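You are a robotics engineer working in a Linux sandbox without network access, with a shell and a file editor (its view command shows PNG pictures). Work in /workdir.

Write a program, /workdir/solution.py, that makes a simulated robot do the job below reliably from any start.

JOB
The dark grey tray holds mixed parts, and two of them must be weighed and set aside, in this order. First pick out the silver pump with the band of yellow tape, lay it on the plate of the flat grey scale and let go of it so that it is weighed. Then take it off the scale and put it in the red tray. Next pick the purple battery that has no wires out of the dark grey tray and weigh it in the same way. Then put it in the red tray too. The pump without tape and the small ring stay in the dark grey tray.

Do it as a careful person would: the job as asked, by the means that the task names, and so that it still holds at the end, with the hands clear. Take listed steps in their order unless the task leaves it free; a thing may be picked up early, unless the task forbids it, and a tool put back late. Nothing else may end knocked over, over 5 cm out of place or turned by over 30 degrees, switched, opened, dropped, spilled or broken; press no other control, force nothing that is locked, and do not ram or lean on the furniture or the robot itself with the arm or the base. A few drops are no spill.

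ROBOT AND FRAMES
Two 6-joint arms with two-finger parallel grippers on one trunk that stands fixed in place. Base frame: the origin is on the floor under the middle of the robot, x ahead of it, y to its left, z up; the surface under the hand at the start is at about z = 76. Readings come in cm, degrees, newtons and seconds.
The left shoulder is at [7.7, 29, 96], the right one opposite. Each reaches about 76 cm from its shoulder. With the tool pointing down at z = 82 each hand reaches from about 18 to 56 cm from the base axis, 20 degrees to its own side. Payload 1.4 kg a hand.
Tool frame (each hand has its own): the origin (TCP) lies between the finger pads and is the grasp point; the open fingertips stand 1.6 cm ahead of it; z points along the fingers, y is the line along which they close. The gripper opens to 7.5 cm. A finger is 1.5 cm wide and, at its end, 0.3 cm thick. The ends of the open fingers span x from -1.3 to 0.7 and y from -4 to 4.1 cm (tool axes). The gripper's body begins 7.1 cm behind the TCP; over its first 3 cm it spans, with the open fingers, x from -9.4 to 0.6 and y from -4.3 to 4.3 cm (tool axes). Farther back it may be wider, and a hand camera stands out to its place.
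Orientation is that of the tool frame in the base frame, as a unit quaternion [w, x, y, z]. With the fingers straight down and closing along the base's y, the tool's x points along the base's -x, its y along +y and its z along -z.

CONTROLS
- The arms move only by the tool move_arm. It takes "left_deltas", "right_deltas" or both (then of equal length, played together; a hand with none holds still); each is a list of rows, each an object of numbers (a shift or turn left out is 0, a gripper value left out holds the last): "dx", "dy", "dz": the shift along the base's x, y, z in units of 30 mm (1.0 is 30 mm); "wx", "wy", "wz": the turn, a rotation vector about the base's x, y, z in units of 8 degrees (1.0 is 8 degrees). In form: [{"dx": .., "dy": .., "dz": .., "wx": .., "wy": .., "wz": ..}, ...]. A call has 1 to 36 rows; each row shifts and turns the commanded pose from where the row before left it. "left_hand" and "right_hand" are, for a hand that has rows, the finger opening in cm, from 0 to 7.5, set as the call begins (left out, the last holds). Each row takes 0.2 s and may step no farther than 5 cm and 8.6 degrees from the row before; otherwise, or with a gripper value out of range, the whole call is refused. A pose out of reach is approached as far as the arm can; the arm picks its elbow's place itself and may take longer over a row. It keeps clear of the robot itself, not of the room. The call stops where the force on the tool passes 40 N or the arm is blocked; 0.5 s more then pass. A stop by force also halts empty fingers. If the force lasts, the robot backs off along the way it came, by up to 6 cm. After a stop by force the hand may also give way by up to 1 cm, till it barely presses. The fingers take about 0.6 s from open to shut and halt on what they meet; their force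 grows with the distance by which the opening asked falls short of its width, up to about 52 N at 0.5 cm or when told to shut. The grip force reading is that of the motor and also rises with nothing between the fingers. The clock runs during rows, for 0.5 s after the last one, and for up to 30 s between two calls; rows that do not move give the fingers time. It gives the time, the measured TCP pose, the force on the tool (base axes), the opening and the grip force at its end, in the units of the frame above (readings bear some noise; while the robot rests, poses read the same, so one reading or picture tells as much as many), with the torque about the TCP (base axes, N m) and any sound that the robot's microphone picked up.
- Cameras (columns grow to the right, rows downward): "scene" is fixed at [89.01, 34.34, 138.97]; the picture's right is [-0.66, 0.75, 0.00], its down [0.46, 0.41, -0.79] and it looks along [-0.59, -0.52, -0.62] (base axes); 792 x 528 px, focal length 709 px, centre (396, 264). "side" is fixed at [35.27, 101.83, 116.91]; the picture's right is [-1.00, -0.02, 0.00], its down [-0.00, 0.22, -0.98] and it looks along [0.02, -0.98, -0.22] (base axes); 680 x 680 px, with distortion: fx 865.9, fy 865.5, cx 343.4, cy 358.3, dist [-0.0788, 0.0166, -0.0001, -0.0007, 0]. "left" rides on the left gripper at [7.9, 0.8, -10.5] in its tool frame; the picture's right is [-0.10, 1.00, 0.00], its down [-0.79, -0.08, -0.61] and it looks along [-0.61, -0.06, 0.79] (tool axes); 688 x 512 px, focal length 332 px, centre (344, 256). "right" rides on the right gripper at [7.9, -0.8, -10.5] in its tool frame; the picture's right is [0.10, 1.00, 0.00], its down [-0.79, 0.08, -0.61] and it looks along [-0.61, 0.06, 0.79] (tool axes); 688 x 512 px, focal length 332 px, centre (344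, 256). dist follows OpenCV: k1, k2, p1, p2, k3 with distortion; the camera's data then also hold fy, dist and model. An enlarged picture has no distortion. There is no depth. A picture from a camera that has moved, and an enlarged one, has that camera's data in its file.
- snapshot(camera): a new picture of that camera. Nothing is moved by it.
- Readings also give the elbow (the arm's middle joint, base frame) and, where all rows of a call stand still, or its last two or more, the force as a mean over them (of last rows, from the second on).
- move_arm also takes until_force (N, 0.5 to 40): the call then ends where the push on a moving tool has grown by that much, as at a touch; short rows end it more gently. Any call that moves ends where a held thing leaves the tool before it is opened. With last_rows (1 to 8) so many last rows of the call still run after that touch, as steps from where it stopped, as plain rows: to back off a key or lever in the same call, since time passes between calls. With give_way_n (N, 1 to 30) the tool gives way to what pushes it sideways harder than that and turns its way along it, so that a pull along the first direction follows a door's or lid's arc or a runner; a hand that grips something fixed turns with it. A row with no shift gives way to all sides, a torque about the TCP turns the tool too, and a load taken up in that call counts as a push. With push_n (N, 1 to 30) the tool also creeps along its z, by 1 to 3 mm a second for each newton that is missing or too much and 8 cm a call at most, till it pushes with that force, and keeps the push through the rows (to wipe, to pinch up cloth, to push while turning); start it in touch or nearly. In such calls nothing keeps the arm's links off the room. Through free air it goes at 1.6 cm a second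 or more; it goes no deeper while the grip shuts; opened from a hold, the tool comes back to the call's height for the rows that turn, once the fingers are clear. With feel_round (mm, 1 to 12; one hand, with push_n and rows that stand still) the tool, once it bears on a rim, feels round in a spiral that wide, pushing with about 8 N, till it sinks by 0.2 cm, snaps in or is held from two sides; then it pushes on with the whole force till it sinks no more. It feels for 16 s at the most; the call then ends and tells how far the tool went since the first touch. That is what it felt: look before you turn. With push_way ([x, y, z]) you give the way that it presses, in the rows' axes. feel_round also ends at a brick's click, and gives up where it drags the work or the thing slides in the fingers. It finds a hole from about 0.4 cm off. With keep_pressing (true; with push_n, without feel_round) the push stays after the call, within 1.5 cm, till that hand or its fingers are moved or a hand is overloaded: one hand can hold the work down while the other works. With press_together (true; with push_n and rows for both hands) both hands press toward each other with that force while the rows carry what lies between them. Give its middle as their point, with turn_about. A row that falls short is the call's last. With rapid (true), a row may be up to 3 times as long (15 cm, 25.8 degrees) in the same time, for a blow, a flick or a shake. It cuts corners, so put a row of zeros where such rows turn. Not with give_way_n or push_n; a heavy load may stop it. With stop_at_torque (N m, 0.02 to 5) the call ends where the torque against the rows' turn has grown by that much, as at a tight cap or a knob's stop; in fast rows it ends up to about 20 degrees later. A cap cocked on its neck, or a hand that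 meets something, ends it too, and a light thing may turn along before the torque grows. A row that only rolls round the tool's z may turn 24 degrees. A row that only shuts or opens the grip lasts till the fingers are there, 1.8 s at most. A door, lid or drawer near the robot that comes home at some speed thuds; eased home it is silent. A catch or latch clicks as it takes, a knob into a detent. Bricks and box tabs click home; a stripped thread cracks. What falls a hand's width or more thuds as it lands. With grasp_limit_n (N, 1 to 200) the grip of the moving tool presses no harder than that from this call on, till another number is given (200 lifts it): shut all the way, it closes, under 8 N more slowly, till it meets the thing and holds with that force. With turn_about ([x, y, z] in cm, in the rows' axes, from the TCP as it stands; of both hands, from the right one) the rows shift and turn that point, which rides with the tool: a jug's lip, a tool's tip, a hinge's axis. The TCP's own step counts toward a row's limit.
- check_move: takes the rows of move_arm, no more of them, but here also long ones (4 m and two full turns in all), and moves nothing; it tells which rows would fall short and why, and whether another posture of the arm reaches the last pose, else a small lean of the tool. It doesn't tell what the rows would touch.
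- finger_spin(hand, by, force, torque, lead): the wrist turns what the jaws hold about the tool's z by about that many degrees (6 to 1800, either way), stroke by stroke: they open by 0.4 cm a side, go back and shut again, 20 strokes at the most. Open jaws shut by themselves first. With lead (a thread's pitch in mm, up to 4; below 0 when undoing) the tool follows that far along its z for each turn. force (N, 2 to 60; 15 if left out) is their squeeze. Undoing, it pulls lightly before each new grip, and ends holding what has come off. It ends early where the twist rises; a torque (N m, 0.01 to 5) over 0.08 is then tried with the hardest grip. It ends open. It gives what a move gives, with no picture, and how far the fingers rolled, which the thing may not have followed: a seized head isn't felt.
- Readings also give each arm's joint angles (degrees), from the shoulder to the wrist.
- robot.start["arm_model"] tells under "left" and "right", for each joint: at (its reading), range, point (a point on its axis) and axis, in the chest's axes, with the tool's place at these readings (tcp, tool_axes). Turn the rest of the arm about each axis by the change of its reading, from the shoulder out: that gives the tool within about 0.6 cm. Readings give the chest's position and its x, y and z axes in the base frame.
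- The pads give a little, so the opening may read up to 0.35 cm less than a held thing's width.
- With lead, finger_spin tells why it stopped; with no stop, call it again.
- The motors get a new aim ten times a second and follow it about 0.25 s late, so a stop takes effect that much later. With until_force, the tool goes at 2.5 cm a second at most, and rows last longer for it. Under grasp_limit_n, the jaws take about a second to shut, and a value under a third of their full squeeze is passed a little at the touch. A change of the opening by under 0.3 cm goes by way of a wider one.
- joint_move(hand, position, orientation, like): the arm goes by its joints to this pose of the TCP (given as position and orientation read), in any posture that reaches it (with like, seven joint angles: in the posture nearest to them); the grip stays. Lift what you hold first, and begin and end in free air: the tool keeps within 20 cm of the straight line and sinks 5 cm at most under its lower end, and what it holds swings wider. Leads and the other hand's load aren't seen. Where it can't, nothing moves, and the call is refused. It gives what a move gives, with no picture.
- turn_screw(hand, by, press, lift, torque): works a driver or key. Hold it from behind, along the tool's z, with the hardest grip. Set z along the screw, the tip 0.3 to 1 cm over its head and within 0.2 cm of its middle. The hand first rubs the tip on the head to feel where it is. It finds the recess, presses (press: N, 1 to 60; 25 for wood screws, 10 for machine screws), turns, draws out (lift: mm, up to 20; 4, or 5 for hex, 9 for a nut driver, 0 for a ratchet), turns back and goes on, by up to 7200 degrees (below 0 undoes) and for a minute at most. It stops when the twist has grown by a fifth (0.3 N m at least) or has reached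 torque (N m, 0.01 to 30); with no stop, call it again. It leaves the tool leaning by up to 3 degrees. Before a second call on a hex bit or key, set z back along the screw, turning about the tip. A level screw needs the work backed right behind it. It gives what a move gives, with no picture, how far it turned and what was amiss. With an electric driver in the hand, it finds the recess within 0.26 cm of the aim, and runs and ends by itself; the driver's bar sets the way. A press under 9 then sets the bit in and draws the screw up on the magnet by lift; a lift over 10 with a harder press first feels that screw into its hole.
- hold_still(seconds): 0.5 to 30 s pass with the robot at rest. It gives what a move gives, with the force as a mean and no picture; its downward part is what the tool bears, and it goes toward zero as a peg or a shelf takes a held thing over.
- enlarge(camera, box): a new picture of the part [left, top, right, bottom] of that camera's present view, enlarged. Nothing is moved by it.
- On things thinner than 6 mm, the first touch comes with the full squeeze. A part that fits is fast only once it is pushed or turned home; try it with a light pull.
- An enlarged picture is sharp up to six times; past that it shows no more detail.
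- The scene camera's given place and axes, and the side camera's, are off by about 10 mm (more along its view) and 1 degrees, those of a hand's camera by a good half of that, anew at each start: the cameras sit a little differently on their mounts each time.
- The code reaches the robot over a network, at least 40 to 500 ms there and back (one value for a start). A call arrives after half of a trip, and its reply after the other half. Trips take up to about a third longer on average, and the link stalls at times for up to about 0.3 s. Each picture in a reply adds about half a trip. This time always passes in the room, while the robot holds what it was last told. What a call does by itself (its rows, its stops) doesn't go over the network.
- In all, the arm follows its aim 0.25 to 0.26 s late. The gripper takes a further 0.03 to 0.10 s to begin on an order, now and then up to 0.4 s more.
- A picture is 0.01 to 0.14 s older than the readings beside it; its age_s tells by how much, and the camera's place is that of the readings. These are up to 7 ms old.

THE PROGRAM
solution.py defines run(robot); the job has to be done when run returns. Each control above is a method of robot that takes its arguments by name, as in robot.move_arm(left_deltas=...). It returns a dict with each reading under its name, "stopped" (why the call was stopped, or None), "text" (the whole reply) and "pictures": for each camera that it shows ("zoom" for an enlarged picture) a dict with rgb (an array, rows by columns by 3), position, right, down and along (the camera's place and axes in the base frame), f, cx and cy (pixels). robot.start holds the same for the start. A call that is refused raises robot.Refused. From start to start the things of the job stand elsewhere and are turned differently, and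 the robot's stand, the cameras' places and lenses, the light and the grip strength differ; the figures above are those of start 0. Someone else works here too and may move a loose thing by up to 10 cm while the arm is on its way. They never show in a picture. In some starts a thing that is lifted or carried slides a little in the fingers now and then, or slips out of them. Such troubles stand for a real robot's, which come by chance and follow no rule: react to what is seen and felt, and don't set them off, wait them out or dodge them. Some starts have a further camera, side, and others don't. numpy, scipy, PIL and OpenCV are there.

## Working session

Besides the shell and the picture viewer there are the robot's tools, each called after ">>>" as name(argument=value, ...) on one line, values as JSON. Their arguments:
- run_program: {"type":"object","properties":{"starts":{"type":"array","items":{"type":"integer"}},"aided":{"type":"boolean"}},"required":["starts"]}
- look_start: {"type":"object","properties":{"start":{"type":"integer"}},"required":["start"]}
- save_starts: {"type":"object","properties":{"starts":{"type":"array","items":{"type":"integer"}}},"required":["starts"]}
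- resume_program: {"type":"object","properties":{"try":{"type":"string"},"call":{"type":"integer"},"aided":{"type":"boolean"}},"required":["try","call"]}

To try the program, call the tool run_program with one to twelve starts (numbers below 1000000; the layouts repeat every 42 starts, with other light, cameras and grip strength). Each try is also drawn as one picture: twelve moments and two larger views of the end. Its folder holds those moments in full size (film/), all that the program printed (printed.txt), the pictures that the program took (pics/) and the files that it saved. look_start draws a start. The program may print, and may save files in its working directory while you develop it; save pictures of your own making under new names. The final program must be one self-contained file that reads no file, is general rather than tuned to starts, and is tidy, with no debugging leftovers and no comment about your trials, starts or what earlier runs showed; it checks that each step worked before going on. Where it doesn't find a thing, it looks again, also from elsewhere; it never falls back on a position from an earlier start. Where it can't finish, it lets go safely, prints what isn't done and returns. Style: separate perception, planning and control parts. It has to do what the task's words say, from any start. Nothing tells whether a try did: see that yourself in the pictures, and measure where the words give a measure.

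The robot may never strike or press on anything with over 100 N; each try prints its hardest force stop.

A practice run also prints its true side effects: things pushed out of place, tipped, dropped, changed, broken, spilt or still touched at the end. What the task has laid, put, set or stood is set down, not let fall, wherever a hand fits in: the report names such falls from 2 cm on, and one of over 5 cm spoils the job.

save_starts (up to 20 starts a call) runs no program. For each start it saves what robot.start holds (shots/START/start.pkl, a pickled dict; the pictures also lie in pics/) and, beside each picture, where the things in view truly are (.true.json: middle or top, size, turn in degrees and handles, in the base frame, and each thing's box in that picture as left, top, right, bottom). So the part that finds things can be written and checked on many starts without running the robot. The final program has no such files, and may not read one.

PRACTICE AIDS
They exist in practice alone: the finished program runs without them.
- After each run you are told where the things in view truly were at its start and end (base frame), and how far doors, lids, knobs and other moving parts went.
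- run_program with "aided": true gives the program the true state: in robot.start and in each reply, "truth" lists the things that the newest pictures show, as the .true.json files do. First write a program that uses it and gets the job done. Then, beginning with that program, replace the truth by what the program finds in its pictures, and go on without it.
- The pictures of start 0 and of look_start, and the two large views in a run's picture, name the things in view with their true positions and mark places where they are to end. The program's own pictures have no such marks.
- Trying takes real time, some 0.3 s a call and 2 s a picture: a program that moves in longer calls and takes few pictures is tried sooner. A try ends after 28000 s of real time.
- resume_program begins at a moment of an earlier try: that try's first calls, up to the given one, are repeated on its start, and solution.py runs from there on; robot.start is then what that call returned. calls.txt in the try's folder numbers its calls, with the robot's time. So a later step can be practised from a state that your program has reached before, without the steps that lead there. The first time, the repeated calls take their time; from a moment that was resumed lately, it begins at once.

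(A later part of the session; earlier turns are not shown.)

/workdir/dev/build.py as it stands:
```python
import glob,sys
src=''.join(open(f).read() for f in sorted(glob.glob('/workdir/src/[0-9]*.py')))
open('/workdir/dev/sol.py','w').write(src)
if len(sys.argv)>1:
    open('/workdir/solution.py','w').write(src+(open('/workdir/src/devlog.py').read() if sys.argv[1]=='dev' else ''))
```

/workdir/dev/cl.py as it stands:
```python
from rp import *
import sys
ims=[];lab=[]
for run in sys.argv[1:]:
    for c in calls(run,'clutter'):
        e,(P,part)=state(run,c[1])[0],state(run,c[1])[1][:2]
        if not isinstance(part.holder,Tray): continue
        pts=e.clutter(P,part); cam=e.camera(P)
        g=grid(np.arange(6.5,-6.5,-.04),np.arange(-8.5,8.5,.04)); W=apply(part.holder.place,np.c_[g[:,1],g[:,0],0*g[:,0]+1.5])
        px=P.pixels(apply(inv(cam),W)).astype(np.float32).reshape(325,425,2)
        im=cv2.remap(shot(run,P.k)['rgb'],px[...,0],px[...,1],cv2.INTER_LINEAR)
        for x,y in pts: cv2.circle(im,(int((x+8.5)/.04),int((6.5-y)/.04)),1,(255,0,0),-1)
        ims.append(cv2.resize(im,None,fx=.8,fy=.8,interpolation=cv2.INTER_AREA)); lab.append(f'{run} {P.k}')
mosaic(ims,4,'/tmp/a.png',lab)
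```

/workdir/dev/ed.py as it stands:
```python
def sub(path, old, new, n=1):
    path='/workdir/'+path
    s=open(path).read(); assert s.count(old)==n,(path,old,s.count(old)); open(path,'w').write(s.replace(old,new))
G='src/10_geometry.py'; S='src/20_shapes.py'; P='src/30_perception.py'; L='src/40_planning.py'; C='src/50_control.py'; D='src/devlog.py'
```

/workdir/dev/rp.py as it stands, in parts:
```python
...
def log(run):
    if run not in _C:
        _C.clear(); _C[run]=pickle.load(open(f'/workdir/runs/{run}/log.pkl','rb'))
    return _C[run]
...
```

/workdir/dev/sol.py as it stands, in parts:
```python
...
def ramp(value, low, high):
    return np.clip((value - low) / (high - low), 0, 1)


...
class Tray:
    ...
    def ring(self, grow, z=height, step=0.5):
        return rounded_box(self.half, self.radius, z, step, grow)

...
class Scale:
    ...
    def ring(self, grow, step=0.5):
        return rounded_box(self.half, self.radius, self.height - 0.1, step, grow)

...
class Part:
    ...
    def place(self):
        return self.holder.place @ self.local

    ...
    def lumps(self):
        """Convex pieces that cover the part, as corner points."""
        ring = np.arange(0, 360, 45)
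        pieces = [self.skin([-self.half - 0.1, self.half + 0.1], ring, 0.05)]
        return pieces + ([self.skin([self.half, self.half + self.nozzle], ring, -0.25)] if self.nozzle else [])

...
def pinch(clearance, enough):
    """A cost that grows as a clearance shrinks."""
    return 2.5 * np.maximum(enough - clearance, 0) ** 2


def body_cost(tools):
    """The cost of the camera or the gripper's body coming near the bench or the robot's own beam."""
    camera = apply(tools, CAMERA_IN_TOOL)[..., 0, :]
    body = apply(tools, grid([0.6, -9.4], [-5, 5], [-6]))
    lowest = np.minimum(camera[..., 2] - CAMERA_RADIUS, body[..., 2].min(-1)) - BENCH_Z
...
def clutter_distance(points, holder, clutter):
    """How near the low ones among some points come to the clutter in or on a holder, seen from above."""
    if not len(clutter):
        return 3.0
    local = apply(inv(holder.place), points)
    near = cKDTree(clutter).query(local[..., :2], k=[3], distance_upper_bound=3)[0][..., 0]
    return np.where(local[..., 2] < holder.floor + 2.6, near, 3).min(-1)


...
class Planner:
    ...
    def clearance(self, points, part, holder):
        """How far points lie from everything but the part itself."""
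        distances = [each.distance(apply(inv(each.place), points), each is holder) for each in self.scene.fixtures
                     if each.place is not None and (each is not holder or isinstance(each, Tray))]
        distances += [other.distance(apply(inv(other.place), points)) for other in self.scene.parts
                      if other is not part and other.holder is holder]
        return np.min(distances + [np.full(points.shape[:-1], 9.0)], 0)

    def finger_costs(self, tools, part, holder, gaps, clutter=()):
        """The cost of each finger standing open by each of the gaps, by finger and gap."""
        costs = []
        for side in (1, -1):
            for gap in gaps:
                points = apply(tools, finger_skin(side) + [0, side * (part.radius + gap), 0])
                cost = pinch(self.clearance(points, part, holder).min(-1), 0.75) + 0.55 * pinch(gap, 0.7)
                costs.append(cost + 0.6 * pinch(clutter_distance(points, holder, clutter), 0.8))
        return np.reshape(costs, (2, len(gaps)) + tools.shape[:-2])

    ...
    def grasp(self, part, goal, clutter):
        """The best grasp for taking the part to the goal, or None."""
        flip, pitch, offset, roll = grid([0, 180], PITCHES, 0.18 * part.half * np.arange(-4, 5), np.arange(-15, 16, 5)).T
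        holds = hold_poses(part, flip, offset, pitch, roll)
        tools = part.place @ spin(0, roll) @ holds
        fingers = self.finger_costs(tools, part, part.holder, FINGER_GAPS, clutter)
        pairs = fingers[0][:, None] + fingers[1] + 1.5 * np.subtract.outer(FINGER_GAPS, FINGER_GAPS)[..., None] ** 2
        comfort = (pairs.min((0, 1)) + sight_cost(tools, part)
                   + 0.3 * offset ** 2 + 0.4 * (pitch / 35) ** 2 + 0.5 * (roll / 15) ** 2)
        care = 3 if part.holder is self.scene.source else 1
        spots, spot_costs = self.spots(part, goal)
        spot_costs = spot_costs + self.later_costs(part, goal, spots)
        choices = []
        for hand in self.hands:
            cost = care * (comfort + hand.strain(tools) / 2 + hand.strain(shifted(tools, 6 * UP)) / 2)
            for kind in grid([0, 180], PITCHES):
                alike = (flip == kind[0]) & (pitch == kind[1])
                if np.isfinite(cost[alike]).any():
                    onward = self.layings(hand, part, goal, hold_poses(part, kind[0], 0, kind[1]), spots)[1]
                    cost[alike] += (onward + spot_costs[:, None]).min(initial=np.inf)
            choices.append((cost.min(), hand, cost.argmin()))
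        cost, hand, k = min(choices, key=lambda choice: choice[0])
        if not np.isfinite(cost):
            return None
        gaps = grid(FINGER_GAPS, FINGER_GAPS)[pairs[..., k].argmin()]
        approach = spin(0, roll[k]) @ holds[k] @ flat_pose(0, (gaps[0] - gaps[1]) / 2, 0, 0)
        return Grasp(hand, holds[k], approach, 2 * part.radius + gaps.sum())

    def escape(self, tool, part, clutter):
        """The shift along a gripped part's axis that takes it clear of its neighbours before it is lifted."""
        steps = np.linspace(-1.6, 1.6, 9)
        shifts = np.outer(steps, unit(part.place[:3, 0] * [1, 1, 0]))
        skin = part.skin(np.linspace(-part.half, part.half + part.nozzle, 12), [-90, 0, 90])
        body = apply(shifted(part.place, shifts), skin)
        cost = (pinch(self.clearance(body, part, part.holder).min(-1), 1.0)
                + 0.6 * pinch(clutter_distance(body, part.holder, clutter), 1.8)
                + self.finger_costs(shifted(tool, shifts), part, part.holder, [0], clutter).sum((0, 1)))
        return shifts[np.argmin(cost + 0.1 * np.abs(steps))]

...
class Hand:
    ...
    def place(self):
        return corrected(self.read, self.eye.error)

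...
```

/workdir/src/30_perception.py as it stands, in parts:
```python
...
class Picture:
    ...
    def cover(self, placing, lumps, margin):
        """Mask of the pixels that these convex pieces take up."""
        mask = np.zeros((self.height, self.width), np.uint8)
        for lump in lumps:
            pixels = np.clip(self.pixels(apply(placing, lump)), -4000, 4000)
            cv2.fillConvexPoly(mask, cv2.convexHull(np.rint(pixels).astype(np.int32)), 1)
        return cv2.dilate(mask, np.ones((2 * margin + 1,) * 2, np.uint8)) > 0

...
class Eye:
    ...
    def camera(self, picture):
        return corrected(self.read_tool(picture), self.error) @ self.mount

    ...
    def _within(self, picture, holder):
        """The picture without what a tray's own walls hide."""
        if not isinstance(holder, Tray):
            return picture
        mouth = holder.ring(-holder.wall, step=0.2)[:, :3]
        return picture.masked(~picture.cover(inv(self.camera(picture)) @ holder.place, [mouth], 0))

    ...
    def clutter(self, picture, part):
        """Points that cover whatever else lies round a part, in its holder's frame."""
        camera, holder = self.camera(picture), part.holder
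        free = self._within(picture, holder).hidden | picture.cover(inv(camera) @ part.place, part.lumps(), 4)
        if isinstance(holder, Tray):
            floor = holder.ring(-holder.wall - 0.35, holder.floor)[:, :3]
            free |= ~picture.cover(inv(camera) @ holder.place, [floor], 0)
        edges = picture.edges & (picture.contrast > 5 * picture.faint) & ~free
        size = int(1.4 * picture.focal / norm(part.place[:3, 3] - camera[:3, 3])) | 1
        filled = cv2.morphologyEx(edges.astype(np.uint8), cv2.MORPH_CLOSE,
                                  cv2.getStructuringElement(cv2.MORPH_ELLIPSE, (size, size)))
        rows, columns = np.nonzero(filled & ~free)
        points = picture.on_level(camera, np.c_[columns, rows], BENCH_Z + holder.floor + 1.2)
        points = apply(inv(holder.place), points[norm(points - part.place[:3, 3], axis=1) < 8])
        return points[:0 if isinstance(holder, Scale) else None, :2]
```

View /tmp/a.png

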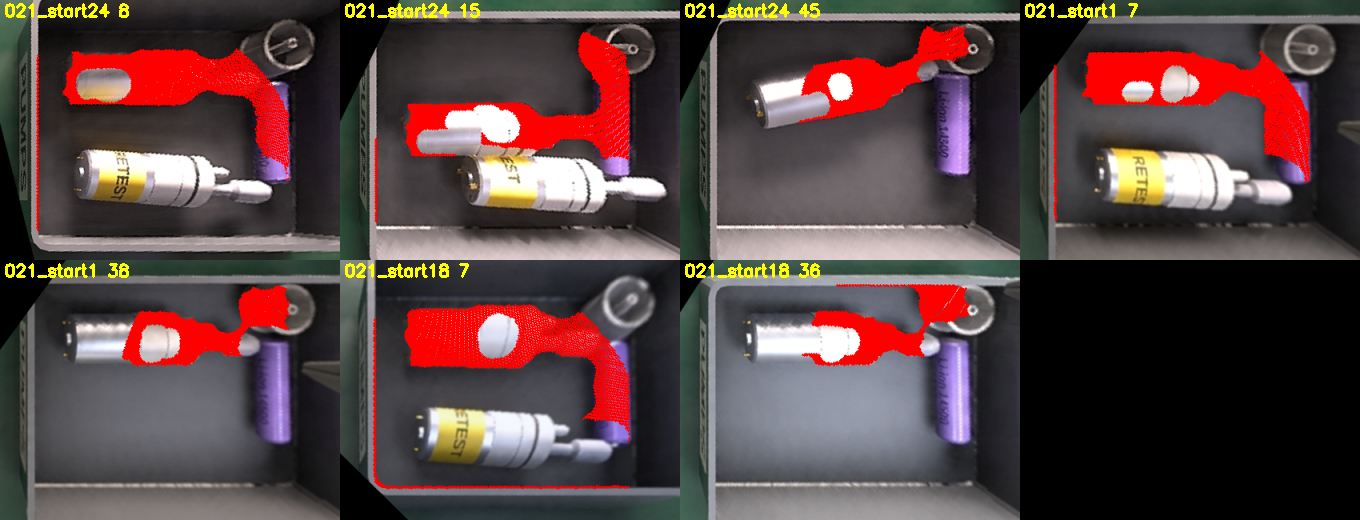

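```bash
cd /workdir/dev; cat > /tmp/e3.py <<'EOF'
from ed import *
sub(P, '''        free = self._within(picture, holder).hidden | picture.cover(inv(camera) @ part.place, part.lumps(), 4)
        if isinstance(holder, Tray):
            floor = holder.ring(-holder.wall - 0.35, holder.floor)[:, :3]
            free |= ~picture.cover(inv(camera) @ holder.place, [floor], 0)
''', '''        free = picture.hidden | picture.cover(inv(camera) @ part.place, part.lumps(), 3)
        for z in (holder.floor, holder.height) if isinstance(holder, Tray) else ():
            free |= ~picture.cover(inv(camera) @ holder.place, [holder.ring(-holder.wall - 0.35, z)[:, :3]], 0)
''')
sub(L, '''    """A cost that grows as a clearance shrinks."""
    return 2.5 * np.maximum(enough - clearance, 0) ** 2
''', '''    """A cost that grows as a clearance shrinks."""
    return 2.5 * np.maximum(enough - clearance, 0) ** 2


def touch(clearance, enough):
    """As `pinch`, with more where something would be touched."""
    return pinch(clearance, enough) + 3 * ramp(-clearance, -0.25, 0)
''')
sub(L, '''cost = pinch(self.clearance(points, part, holder).min(-1), 0.75) + 0.55''', '''cost = touch(self.clearance(points, part, holder).min(-1), 0.75) + 0.55''')
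sub(L, '''0.6 * pinch(clutter_distance(points, holder, clutter), 0.8))''', '''0.7 * touch(clutter_distance(points, holder, clutter), 0.8))''')
sub(L, '''+ 0.3 * offset ** 2''', '''+ 0.25 * offset ** 2''')
EOF
PYTHONPATH=. python3 /tmp/e3.py && python3 build.py dev && python3 gp.py 021_start24 021_start18 021_start20 021_start11 015_start12; cat > sb.py <<'EOF'
"""Setbacks and what was found after them."""
import re,sys,glob
for run in sys.argv[1:]:
  for f in sorted(glob.glob('/workdir/runs/%s*/log.txt'%run)):
    L=open(f).read().split('\n'); step=''; out=[]
    for i,l in enumerate(L):
        m=re.search(r'> deliver \w+ (\w+) (\w+)',l)
        if m: step=m.group(1)+'>'+m.group(2)
        if 'SETBACK' in l:
            nxt=next((k for k in L[i:] if 'detect_part' in k and "('" in k),'')
            m=re.search(r"\('(\w+)[^']*', '[^']*', '([^']*)'",nxt)
            out.append('%s %s %s => %s'%(l.split()[0],step,re.sub('stopped in row .*?: ','',l.split('SETBACK ')[1])[:28],m and m.groups()))
    if out: print(f.split('/')[-2],*out[:4],sep='\n    ' if len(out)>1 else ' ')
EOF
python3 sb.py 007 010 014 015 021
```

```text
021_start24 8 taped pump left [-0.72 0.11 y0 r-5 p30] open 3.90 e104 ['wall 3.18 cl 0.83', 'wall 0.62 cl 3.00'] [-1.59  0.16  0.  ] 2.0s
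021_start24 15 taped pump left [-2.59 0.24 y0 r-10 p35] open 3.90 e110 ['wall 3.10 cl 0.20', 'wall 0.68 cl 3.00'] [-1.19  0.12  0.  ] 1.3s
021_start24 45 bare battery left [0.22 0.32 y180 r10 p25] open 2.13 e72 ['wall 0.35 cl 2.80', 'wall 2.90 cl 0.93'] [-0.06 -1.6   0.  ] 2.5s
021_start18 7 taped pump right [-0.59 0.11 y0 r-5 p25] open 3.90 e63 ['wall 3.74 cl 0.95', 'wall 0.63 cl 3.00'] [-1.6   0.03  0.  ] 1.5s
021_start18 36 bare battery right [-1.55 0.39 y0 r-10 p25] open 2.28 e58 ['wall 2.12 cl 0.26', 'wall 0.35 cl 2.86'] [-0.02 -0.4   0.  ] 2.4s
021_start20 7 taped pump left [-0.34 0.11 y-0 r-5 p15] open 3.54 e103 ['wall 4.18 cl 1.32', 'wall 0.70 cl 3.00'] [-1.6   0.06  0.  ] 2.1s
021_start20 34 bare battery left [-0.77 0.31 y180 r10 p5] open 2.13 e86 ['wall 0.45 cl 1.82', 'wall 1.14 cl 0.25'] [-0.  0. -0.] 2.3s
021_start11 8 taped pump left [-0.72 0.11 y0 r-5 p30] open 3.54 e103 ['wall 3.25 cl 0.71', 'wall 0.71 cl 3.00'] [-1.6   0.12  0.  ] 1.4s
021_start11 34 bare battery left [1.06 0.12 y180 r5 p25] open 1.68 e65 ['wall 0.24 cl 1.71', 'wall 2.58 cl 0.28'] [-0.  0. -0.] 2.7s
015_start12 7 taped pump left [0.55 0.10 y-0 r-5 p-0] open 3.54 e138 ['wall 3.18 cl 1.17', 'wall 0.70 cl 3.00'] [-1.18 -1.08 -0.  ] 2.1s
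015_start12 13 taped pump left [0.00 0.37 y-0 r-10 p-0] open 2.94 e143 ['wall 2.97 cl 2.84', 'wall -0.19 cl 3.00'] [-0.6  -0.53 -0.  ] 1.2s
015_start12 40 bare battery left [-1.22 0.38 y180 r10 p5] open 2.28 e140 ['wall 0.40 cl 2.73', 'wall 0.69 cl 0.49'] [ 0.29 -0.27  0.  ] 3.3s
007_start0
    95.9 pump>red it is not where it was => ('scale', 'TRUE (-5.89 1.78 3.00 y1.0 p0.0)')
    122.0 pump>red the held thing left the tool => ('bench', 'TRUE (50.05 -15.71 1.20 y14.0 p0.0)')
007_start10 186.6 battery>red it is not where it was => ('scale', 'TRUE (-6.70 2.00 2.50 y-136.0 p0.0)')
007_start3 82.6 pump>red it is not where it was => ('scale', 'TRUE (-6.39 -2.39 3.00 y4.0 p0.0)')
010_start1 259.8 battery>red it is not where it was => ('scale', 'TRUE (7.60 -2.40 2.50 y-121.0 p0.0)')
010_start12 62.8 pump>scale the held thing left the tool => ('dark', 'TRUE (-3.80 -2.04 1.50 y-0.0 p0.0)')
010_start21 283.8 battery>red it is not where it was => ('scale', 'TRUE (2.20 5.60 2.50 y13.0 p0.0)')
010_start5 340.1 battery>red the red tray is not where it => ('red', 'TRUE (0.76 3.78 1.50 y180.0 p0.0)')
010_start7 96.5 pump>red it is not where it was => ('scale', 'TRUE (-6.02 0.05 3.00 y-44.0 p0.0)')
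014_start16 309.7 battery>red the red tray is out of reach => ('scale', 'TRUE (-1.00 0.30 2.50 y32.0 p0.0)')
015_start11
    209.0 battery>scale it is not where it was => ('dark', 'TRUE (5.40 -0.10 1.00 y-89.0 p0.0)')
    244.7 battery>scale it is not where it was => ('dark', 'TRUE (5.40 -0.10 1.00 y-89.0 p0.0)')
    282.0 battery>scale it is not where it was => ('dark', 'TRUE (5.40 -0.10 1.00 y-89.0 p0.0)')
    317.6 battery>scale it is not where it was => ('dark', 'TRUE (5.30 -0.20 1.00 y-90.0 p0.0)')
015_start12
    58.3 pump>scale the held thing left the tool => ('dark', 'TRUE (-2.98 -4.01 1.50 y-4.0 p0.0)')
    273.9 battery>red it is not where it was => ('scale', 'TRUE (6.86 -2.47 2.50 y-88.0 p0.0)')
015_start19 107.0 pump>red it is not where it was => ('bench', 'TRUE (43.24 3.07 3.00 y-26.0 p0.0)')
021_start1 145.1 pump>red it is not where it was => ('scale', 'TRUE (-2.27 3.02 3.00 y96.0 p0.0)')
021_start18 125.1 pump>red it is not where it was => ('scale', 'TRUE (-6.02 -1.28 3.00 y-19.0 p0.0)')
021_start23 145.7 pump>red it is not where it was => ('scale', 'TRUE (6.29 0.79 3.00 y45.0 p0.0)')
021_start24 92.1 pump>scale the held thing left the tool => ('dark', 'TRUE (1.11 -2.63 1.50 y-3.0 p0.0)')
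021_start3
    139.3 pump>red it is not where it was => ('bench', 'TRUE (72.47 -3.05 1.20 y-75.0 p0.0)')
    149.3 pump>red no grasp is within reach => ('bench', 'TRUE (72.47 -3.05 1.20 y-75.0 p0.0)')
    154.6 pump>red no grasp is within reach => ('bench', 'TRUE (72.47 -3.05 1.20 y-75.0 p0.0)')
    160.1 pump>red no grasp is within reach => ('bench', 'TRUE (72.47 -3.05 1.20 y-75.0 p0.0)')
```

```bash
cd /workdir/dev; python3 - <<'EOF'
from ed import *
sub(P,'part.lumps(), 3)','part.lumps(), 5)')
sub(L,'''        return shifts[np.argmin(cost + 0.1''','''        print(pinch(self.clearance(body, part, part.holder).min(-1), 1.0), clutter_distance(body, part.holder, clutter), cost)
        return shifts[np.argmin(cost + 0.1''')
EOF
python3 build.py; python3 gp.py 021_start20 021_start11 021_start18;  python3 cl.py 021_start20 021_start11 021_start18 021_start22
```

```text
[0. 0. 0. 0. 0. 0. 0. 0. 0.] [0.92 0.58 0.38 0.37 0.25 0.13 0.08 0.08 0.08] [2.51 3.58 4.38 4.4  4.96 5.51 5.79 5.77 5.77]
021_start20 7 taped pump left [-0.34 0.11 y-0 r-5 p15] open 3.54 e103 ['wall 4.18 cl 1.32', 'wall 0.70 cl 3.00'] [-1.6   0.06  0.  ] 2.5s
[0. 0. 0. 0. 0. 0. 0. 0. 0.] [1.54 1.33 1.22 1.04 0.65 0.27 0.08 0.07 0.06] [3.78 3.94 4.03 4.33 5.36 6.83 7.66 7.66 7.63]
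021_start20 34 bare battery left [0.12 0.31 y180 r10 p5] open 2.13 e87 ['wall 0.46 cl 2.47', 'wall 1.82 cl 0.97'] [ 0.11 -1.6   0.  ] 3.1s
[0. 0. 0. 0. 0. 0. 0. 0. 0.] [0.64 0.54 0.44 0.39 0.26 0.15 0.12 0.13 0.1 ] [3.35 3.73 4.12 4.33 5.06 6.34 5.99 5.89 6.49]
021_start11 8 taped pump left [-0.72 0.11 y0 r-5 p30] open 3.54 e103 ['wall 3.25 cl 0.71', 'wall 0.71 cl 3.00'] [-1.6   0.12  0.  ] 1.6s
[0.01 0.   0.   0.   0.   0.   0.   0.   0.  ] [0.16 0.15 0.25 0.56 0.95 0.56 0.22 0.07 0.07] [7.74 7.67 7.1  5.67 4.43 5.66 7.1  7.87 7.87]
021_start11 34 bare battery left [0.22 0.32 y180 r10 p25] open 2.13 e74 ['wall 0.37 cl 2.63', 'wall 3.12 cl 0.63'] [-0.  0. -0.] 2.7s
[0.   0.   0.   0.   0.   0.   0.   0.   0.01] [1.26 0.89 0.61 0.39 0.4  0.39 0.33 0.1  0.34] [1.79 2.6  3.47 4.35 4.28 4.33 4.57 5.66 4.55]
021_start18 7 taped pump right [-0.59 0.11 y0 r-5 p25] open 3.90 e63 ['wall 3.74 cl 0.95', 'wall 0.63 cl 3.00'] [-1.6   0.03  0.  ] 2.0s
[0. 0. 0. 0. 0. 0. 0. 0. 0.] [1.45 1.3  1.26 1.26 0.91 0.53 0.17 0.07 0.07] [3.74 3.94 4.   4.01 4.76 6.01 7.59 8.06 8.1 ]
021_start18 36 bare battery right [-1.11 0.32 y0 r-10 p25] open 2.13 e56 ['wall 2.53 cl 1.10', 'wall 0.35 cl 3.00'] [-0.07 -1.6   0.  ] 2.6s
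```

View /tmp/a.png

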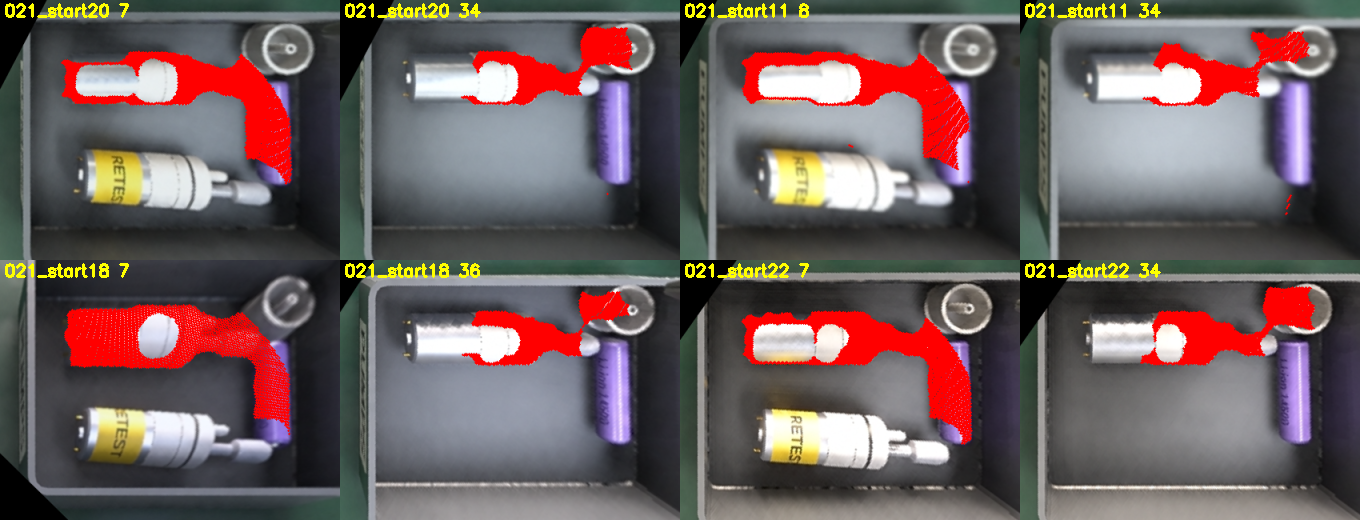

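```bash
cd /workdir/dev; python3 - <<'EOF'
from ed import *
sub(L,'''        print(pinch(self.clearance(body, part, part.holder).min(-1), 1.0), clutter_distance(body, part.holder, clutter), cost)
''','')
sub(P,'''        size = int(1.4 * picture.focal / norm(part.place[:3, 3] - camera[:3, 3])) | 1
        filled = cv2.morphologyEx(edges.astype(np.uint8), cv2.MORPH_CLOSE,
                                  cv2.getStructuringElement(cv2.MORPH_ELLIPSE, (size, size)))
        rows, columns = np.nonzero(filled & ~free)
''','''        pixels_per_cm = picture.focal / norm(part.place[:3, 3] - camera[:3, 3])
        disc = cv2.getStructuringElement(cv2.MORPH_ELLIPSE, (int(1.8 * pixels_per_cm) | 1,) * 2)
        _, blobs, stats, _ = cv2.connectedComponentsWithStats(cv2.morphologyEx(np.uint8(edges), cv2.MORPH_CLOSE, disc))
        rows, columns = np.nonzero((blobs > 0) & (stats[blobs, cv2.CC_STAT_AREA] > 0.5 * pixels_per_cm ** 2) & ~free)
''')
sub(L,'''query(local[..., :2], k=[3], distance_upper_bound=3)[0][..., 0]''','''query(local[..., :2], distance_upper_bound=3)[0]''')
EOF
python3 build.py dev; python3 gp.py 021_start20 021_start11 021_start18 021_start22 021_start23 021_start1 021_start24 015_start{2,3,6,9,14,19} | grep batt
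```

```text
021_start20 34 bare battery left [0.12 0.31 y180 r10 p5] open 2.13 e87 ['wall 0.46 cl 2.36', 'wall 1.82 cl 0.95'] [ 0.11 -1.6   0.  ] 2.7s
021_start11 34 bare battery left [0.22 0.32 y180 r10 p25] open 2.13 e74 ['wall 0.37 cl 2.94', 'wall 3.12 cl 0.59'] [ 0.01 -0.4   0.  ] 2.9s
021_start18 36 bare battery right [-1.11 0.32 y0 r-10 p25] open 2.13 e56 ['wall 2.53 cl 1.05', 'wall 0.35 cl 3.00'] [-0.07 -1.6   0.  ] 3.0s
021_start22 34 bare battery left [0.25 0.32 y180 r10 p10] open 2.13 e100 ['wall 0.46 cl 2.28', 'wall 2.32 cl 0.81'] [ 0.09 -1.6   0.  ] 2.7s
021_start23 36 bare battery right [-1.00 0.47 y-0 r-15 p20] open 2.13 e59 ['wall 2.66 cl 0.83', 'wall 0.44 cl 2.48'] [ 0.1 -1.6  0. ] 2.3s
021_start1 38 bare battery right [-1.00 0.47 y-0 r-15 p20] open 2.13 e54 ['wall 2.61 cl 0.86', 'wall 0.44 cl 2.48'] [ 0.03 -1.6   0.  ] 2.9s
021_start24 45 bare battery left [0.22 0.32 y180 r10 p25] open 2.13 e72 ['wall 0.35 cl 2.85', 'wall 2.90 cl 0.90'] [-0.06 -1.6   0.  ] 2.6s
015_start2 35 bare battery left [0.25 0.32 y180 r10 p10] open 2.13 e106 ['wall 0.45 cl 2.33', 'wall 2.34 cl 0.79'] [ 0.08 -1.6   0.  ] 2.4s
015_start3 39 bare battery left [1.11 0.25 y180 r10 p25] open 1.98 e75 ['wall 0.41 cl 2.11', 'wall 2.45 cl 0.34'] [ 0.03 -0.8   0.  ] 2.1s
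015_start6 33 bare battery left [0.12 0.31 y180 r10 p5] open 2.13 e87 ['wall 0.43 cl 2.50', 'wall 1.75 cl 1.03'] [ 0.09 -1.6   0.  ] 1.6s
015_start9 35 bare battery left [0.12 0.31 y180 r10 p5] open 2.13 e87 ['wall 0.45 cl 2.45', 'wall 1.79 cl 0.97'] [ 0.04 -1.6   0.  ] 2.7s
015_start14 33 bare battery left [0.12 0.31 y180 r10 p5] open 2.13 e90 ['wall 0.45 cl 2.78', 'wall 1.71 cl 1.01'] [-0.04 -1.6  -0.  ] 2.5s
015_start19 40 bare battery left [0.12 0.31 y180 r10 p5] open 2.13 e93 ['wall 0.47 cl 2.49', 'wall 1.74 cl 1.07'] [-0.01 -1.6   0.  ] 2.7s
```

```bash
cd /workdir/dev; python3 cl.py 021_start11 015_start3
```

```text
(no output)
```

View /tmp/a.png

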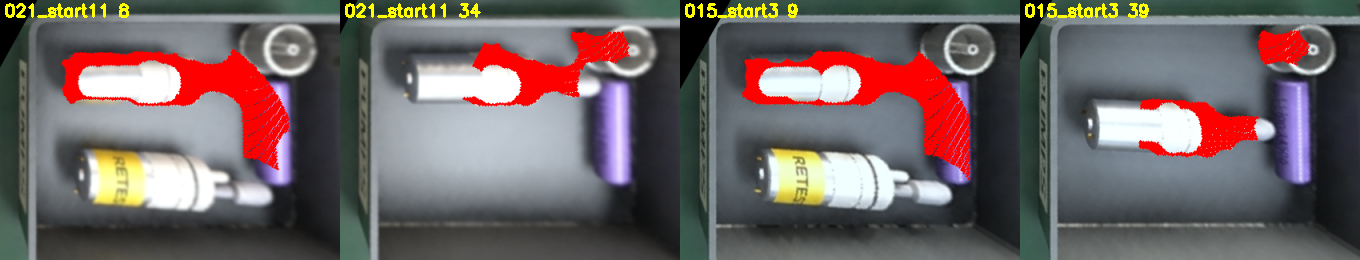

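```bash
cd /workdir/dev; python3 - <<'EOF'
from ed import *
sub(L,'''0.6 * pinch(clutter_distance(body, part.holder, clutter), 1.8)''','''0.5 * pinch(clutter_distance(body, part.holder, clutter), 2.4)''')
EOF
python3 build.py dev; python3 gp.py 021_start11 021_start18 021_start1 014_start7
```

```text
021_start11 8 taped pump left [-0.72 0.11 y0 r-5 p30] open 3.54 e103 ['wall 3.25 cl 1.27', 'wall 0.71 cl 3.00'] [-1.6   0.12  0.  ] 1.4s
021_start11 34 bare battery left [0.22 0.32 y180 r10 p25] open 2.13 e74 ['wall 0.37 cl 2.94', 'wall 3.12 cl 0.59'] [ 0.05 -1.6   0.  ] 2.5s
021_start18 7 taped pump right [-0.59 0.11 y0 r-5 p25] open 3.90 e63 ['wall 3.74 cl 0.91', 'wall 0.63 cl 3.00'] [-1.6   0.03  0.  ] 1.7s
021_start18 36 bare battery right [-1.11 0.32 y0 r-10 p25] open 2.13 e56 ['wall 2.53 cl 1.05', 'wall 0.35 cl 3.00'] [-0.07 -1.6   0.  ] 2.7s
021_start1 7 taped pump right [-0.41 0.00 y-0 r0 p20] open 3.54 e61 ['wall 4.12 cl 1.26', 'wall 0.57 cl 3.00'] [-1.6   0.11  0.  ] 1.8s
021_start1 38 bare battery right [-1.00 0.47 y-0 r-15 p20] open 2.13 e54 ['wall 2.61 cl 0.86', 'wall 0.44 cl 2.48'] [ 0.03 -1.6   0.  ] 2.5s
014_start7 8 taped pump left [0.55 0.10 y-0 r-5 p-0] open 3.54 e138 ['wall 3.17 cl 1.19', 'wall 0.70 cl 3.00'] [-1.23 -1.03  0.  ] 2.4s
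014_start7 43 bare battery left [0.12 0.31 y180 r10 p5] open 2.13 e142 ['wall 0.45 cl 2.18', 'wall 1.79 cl 0.96'] [ 1.13 -1.14  0.  ] 2.9s
```

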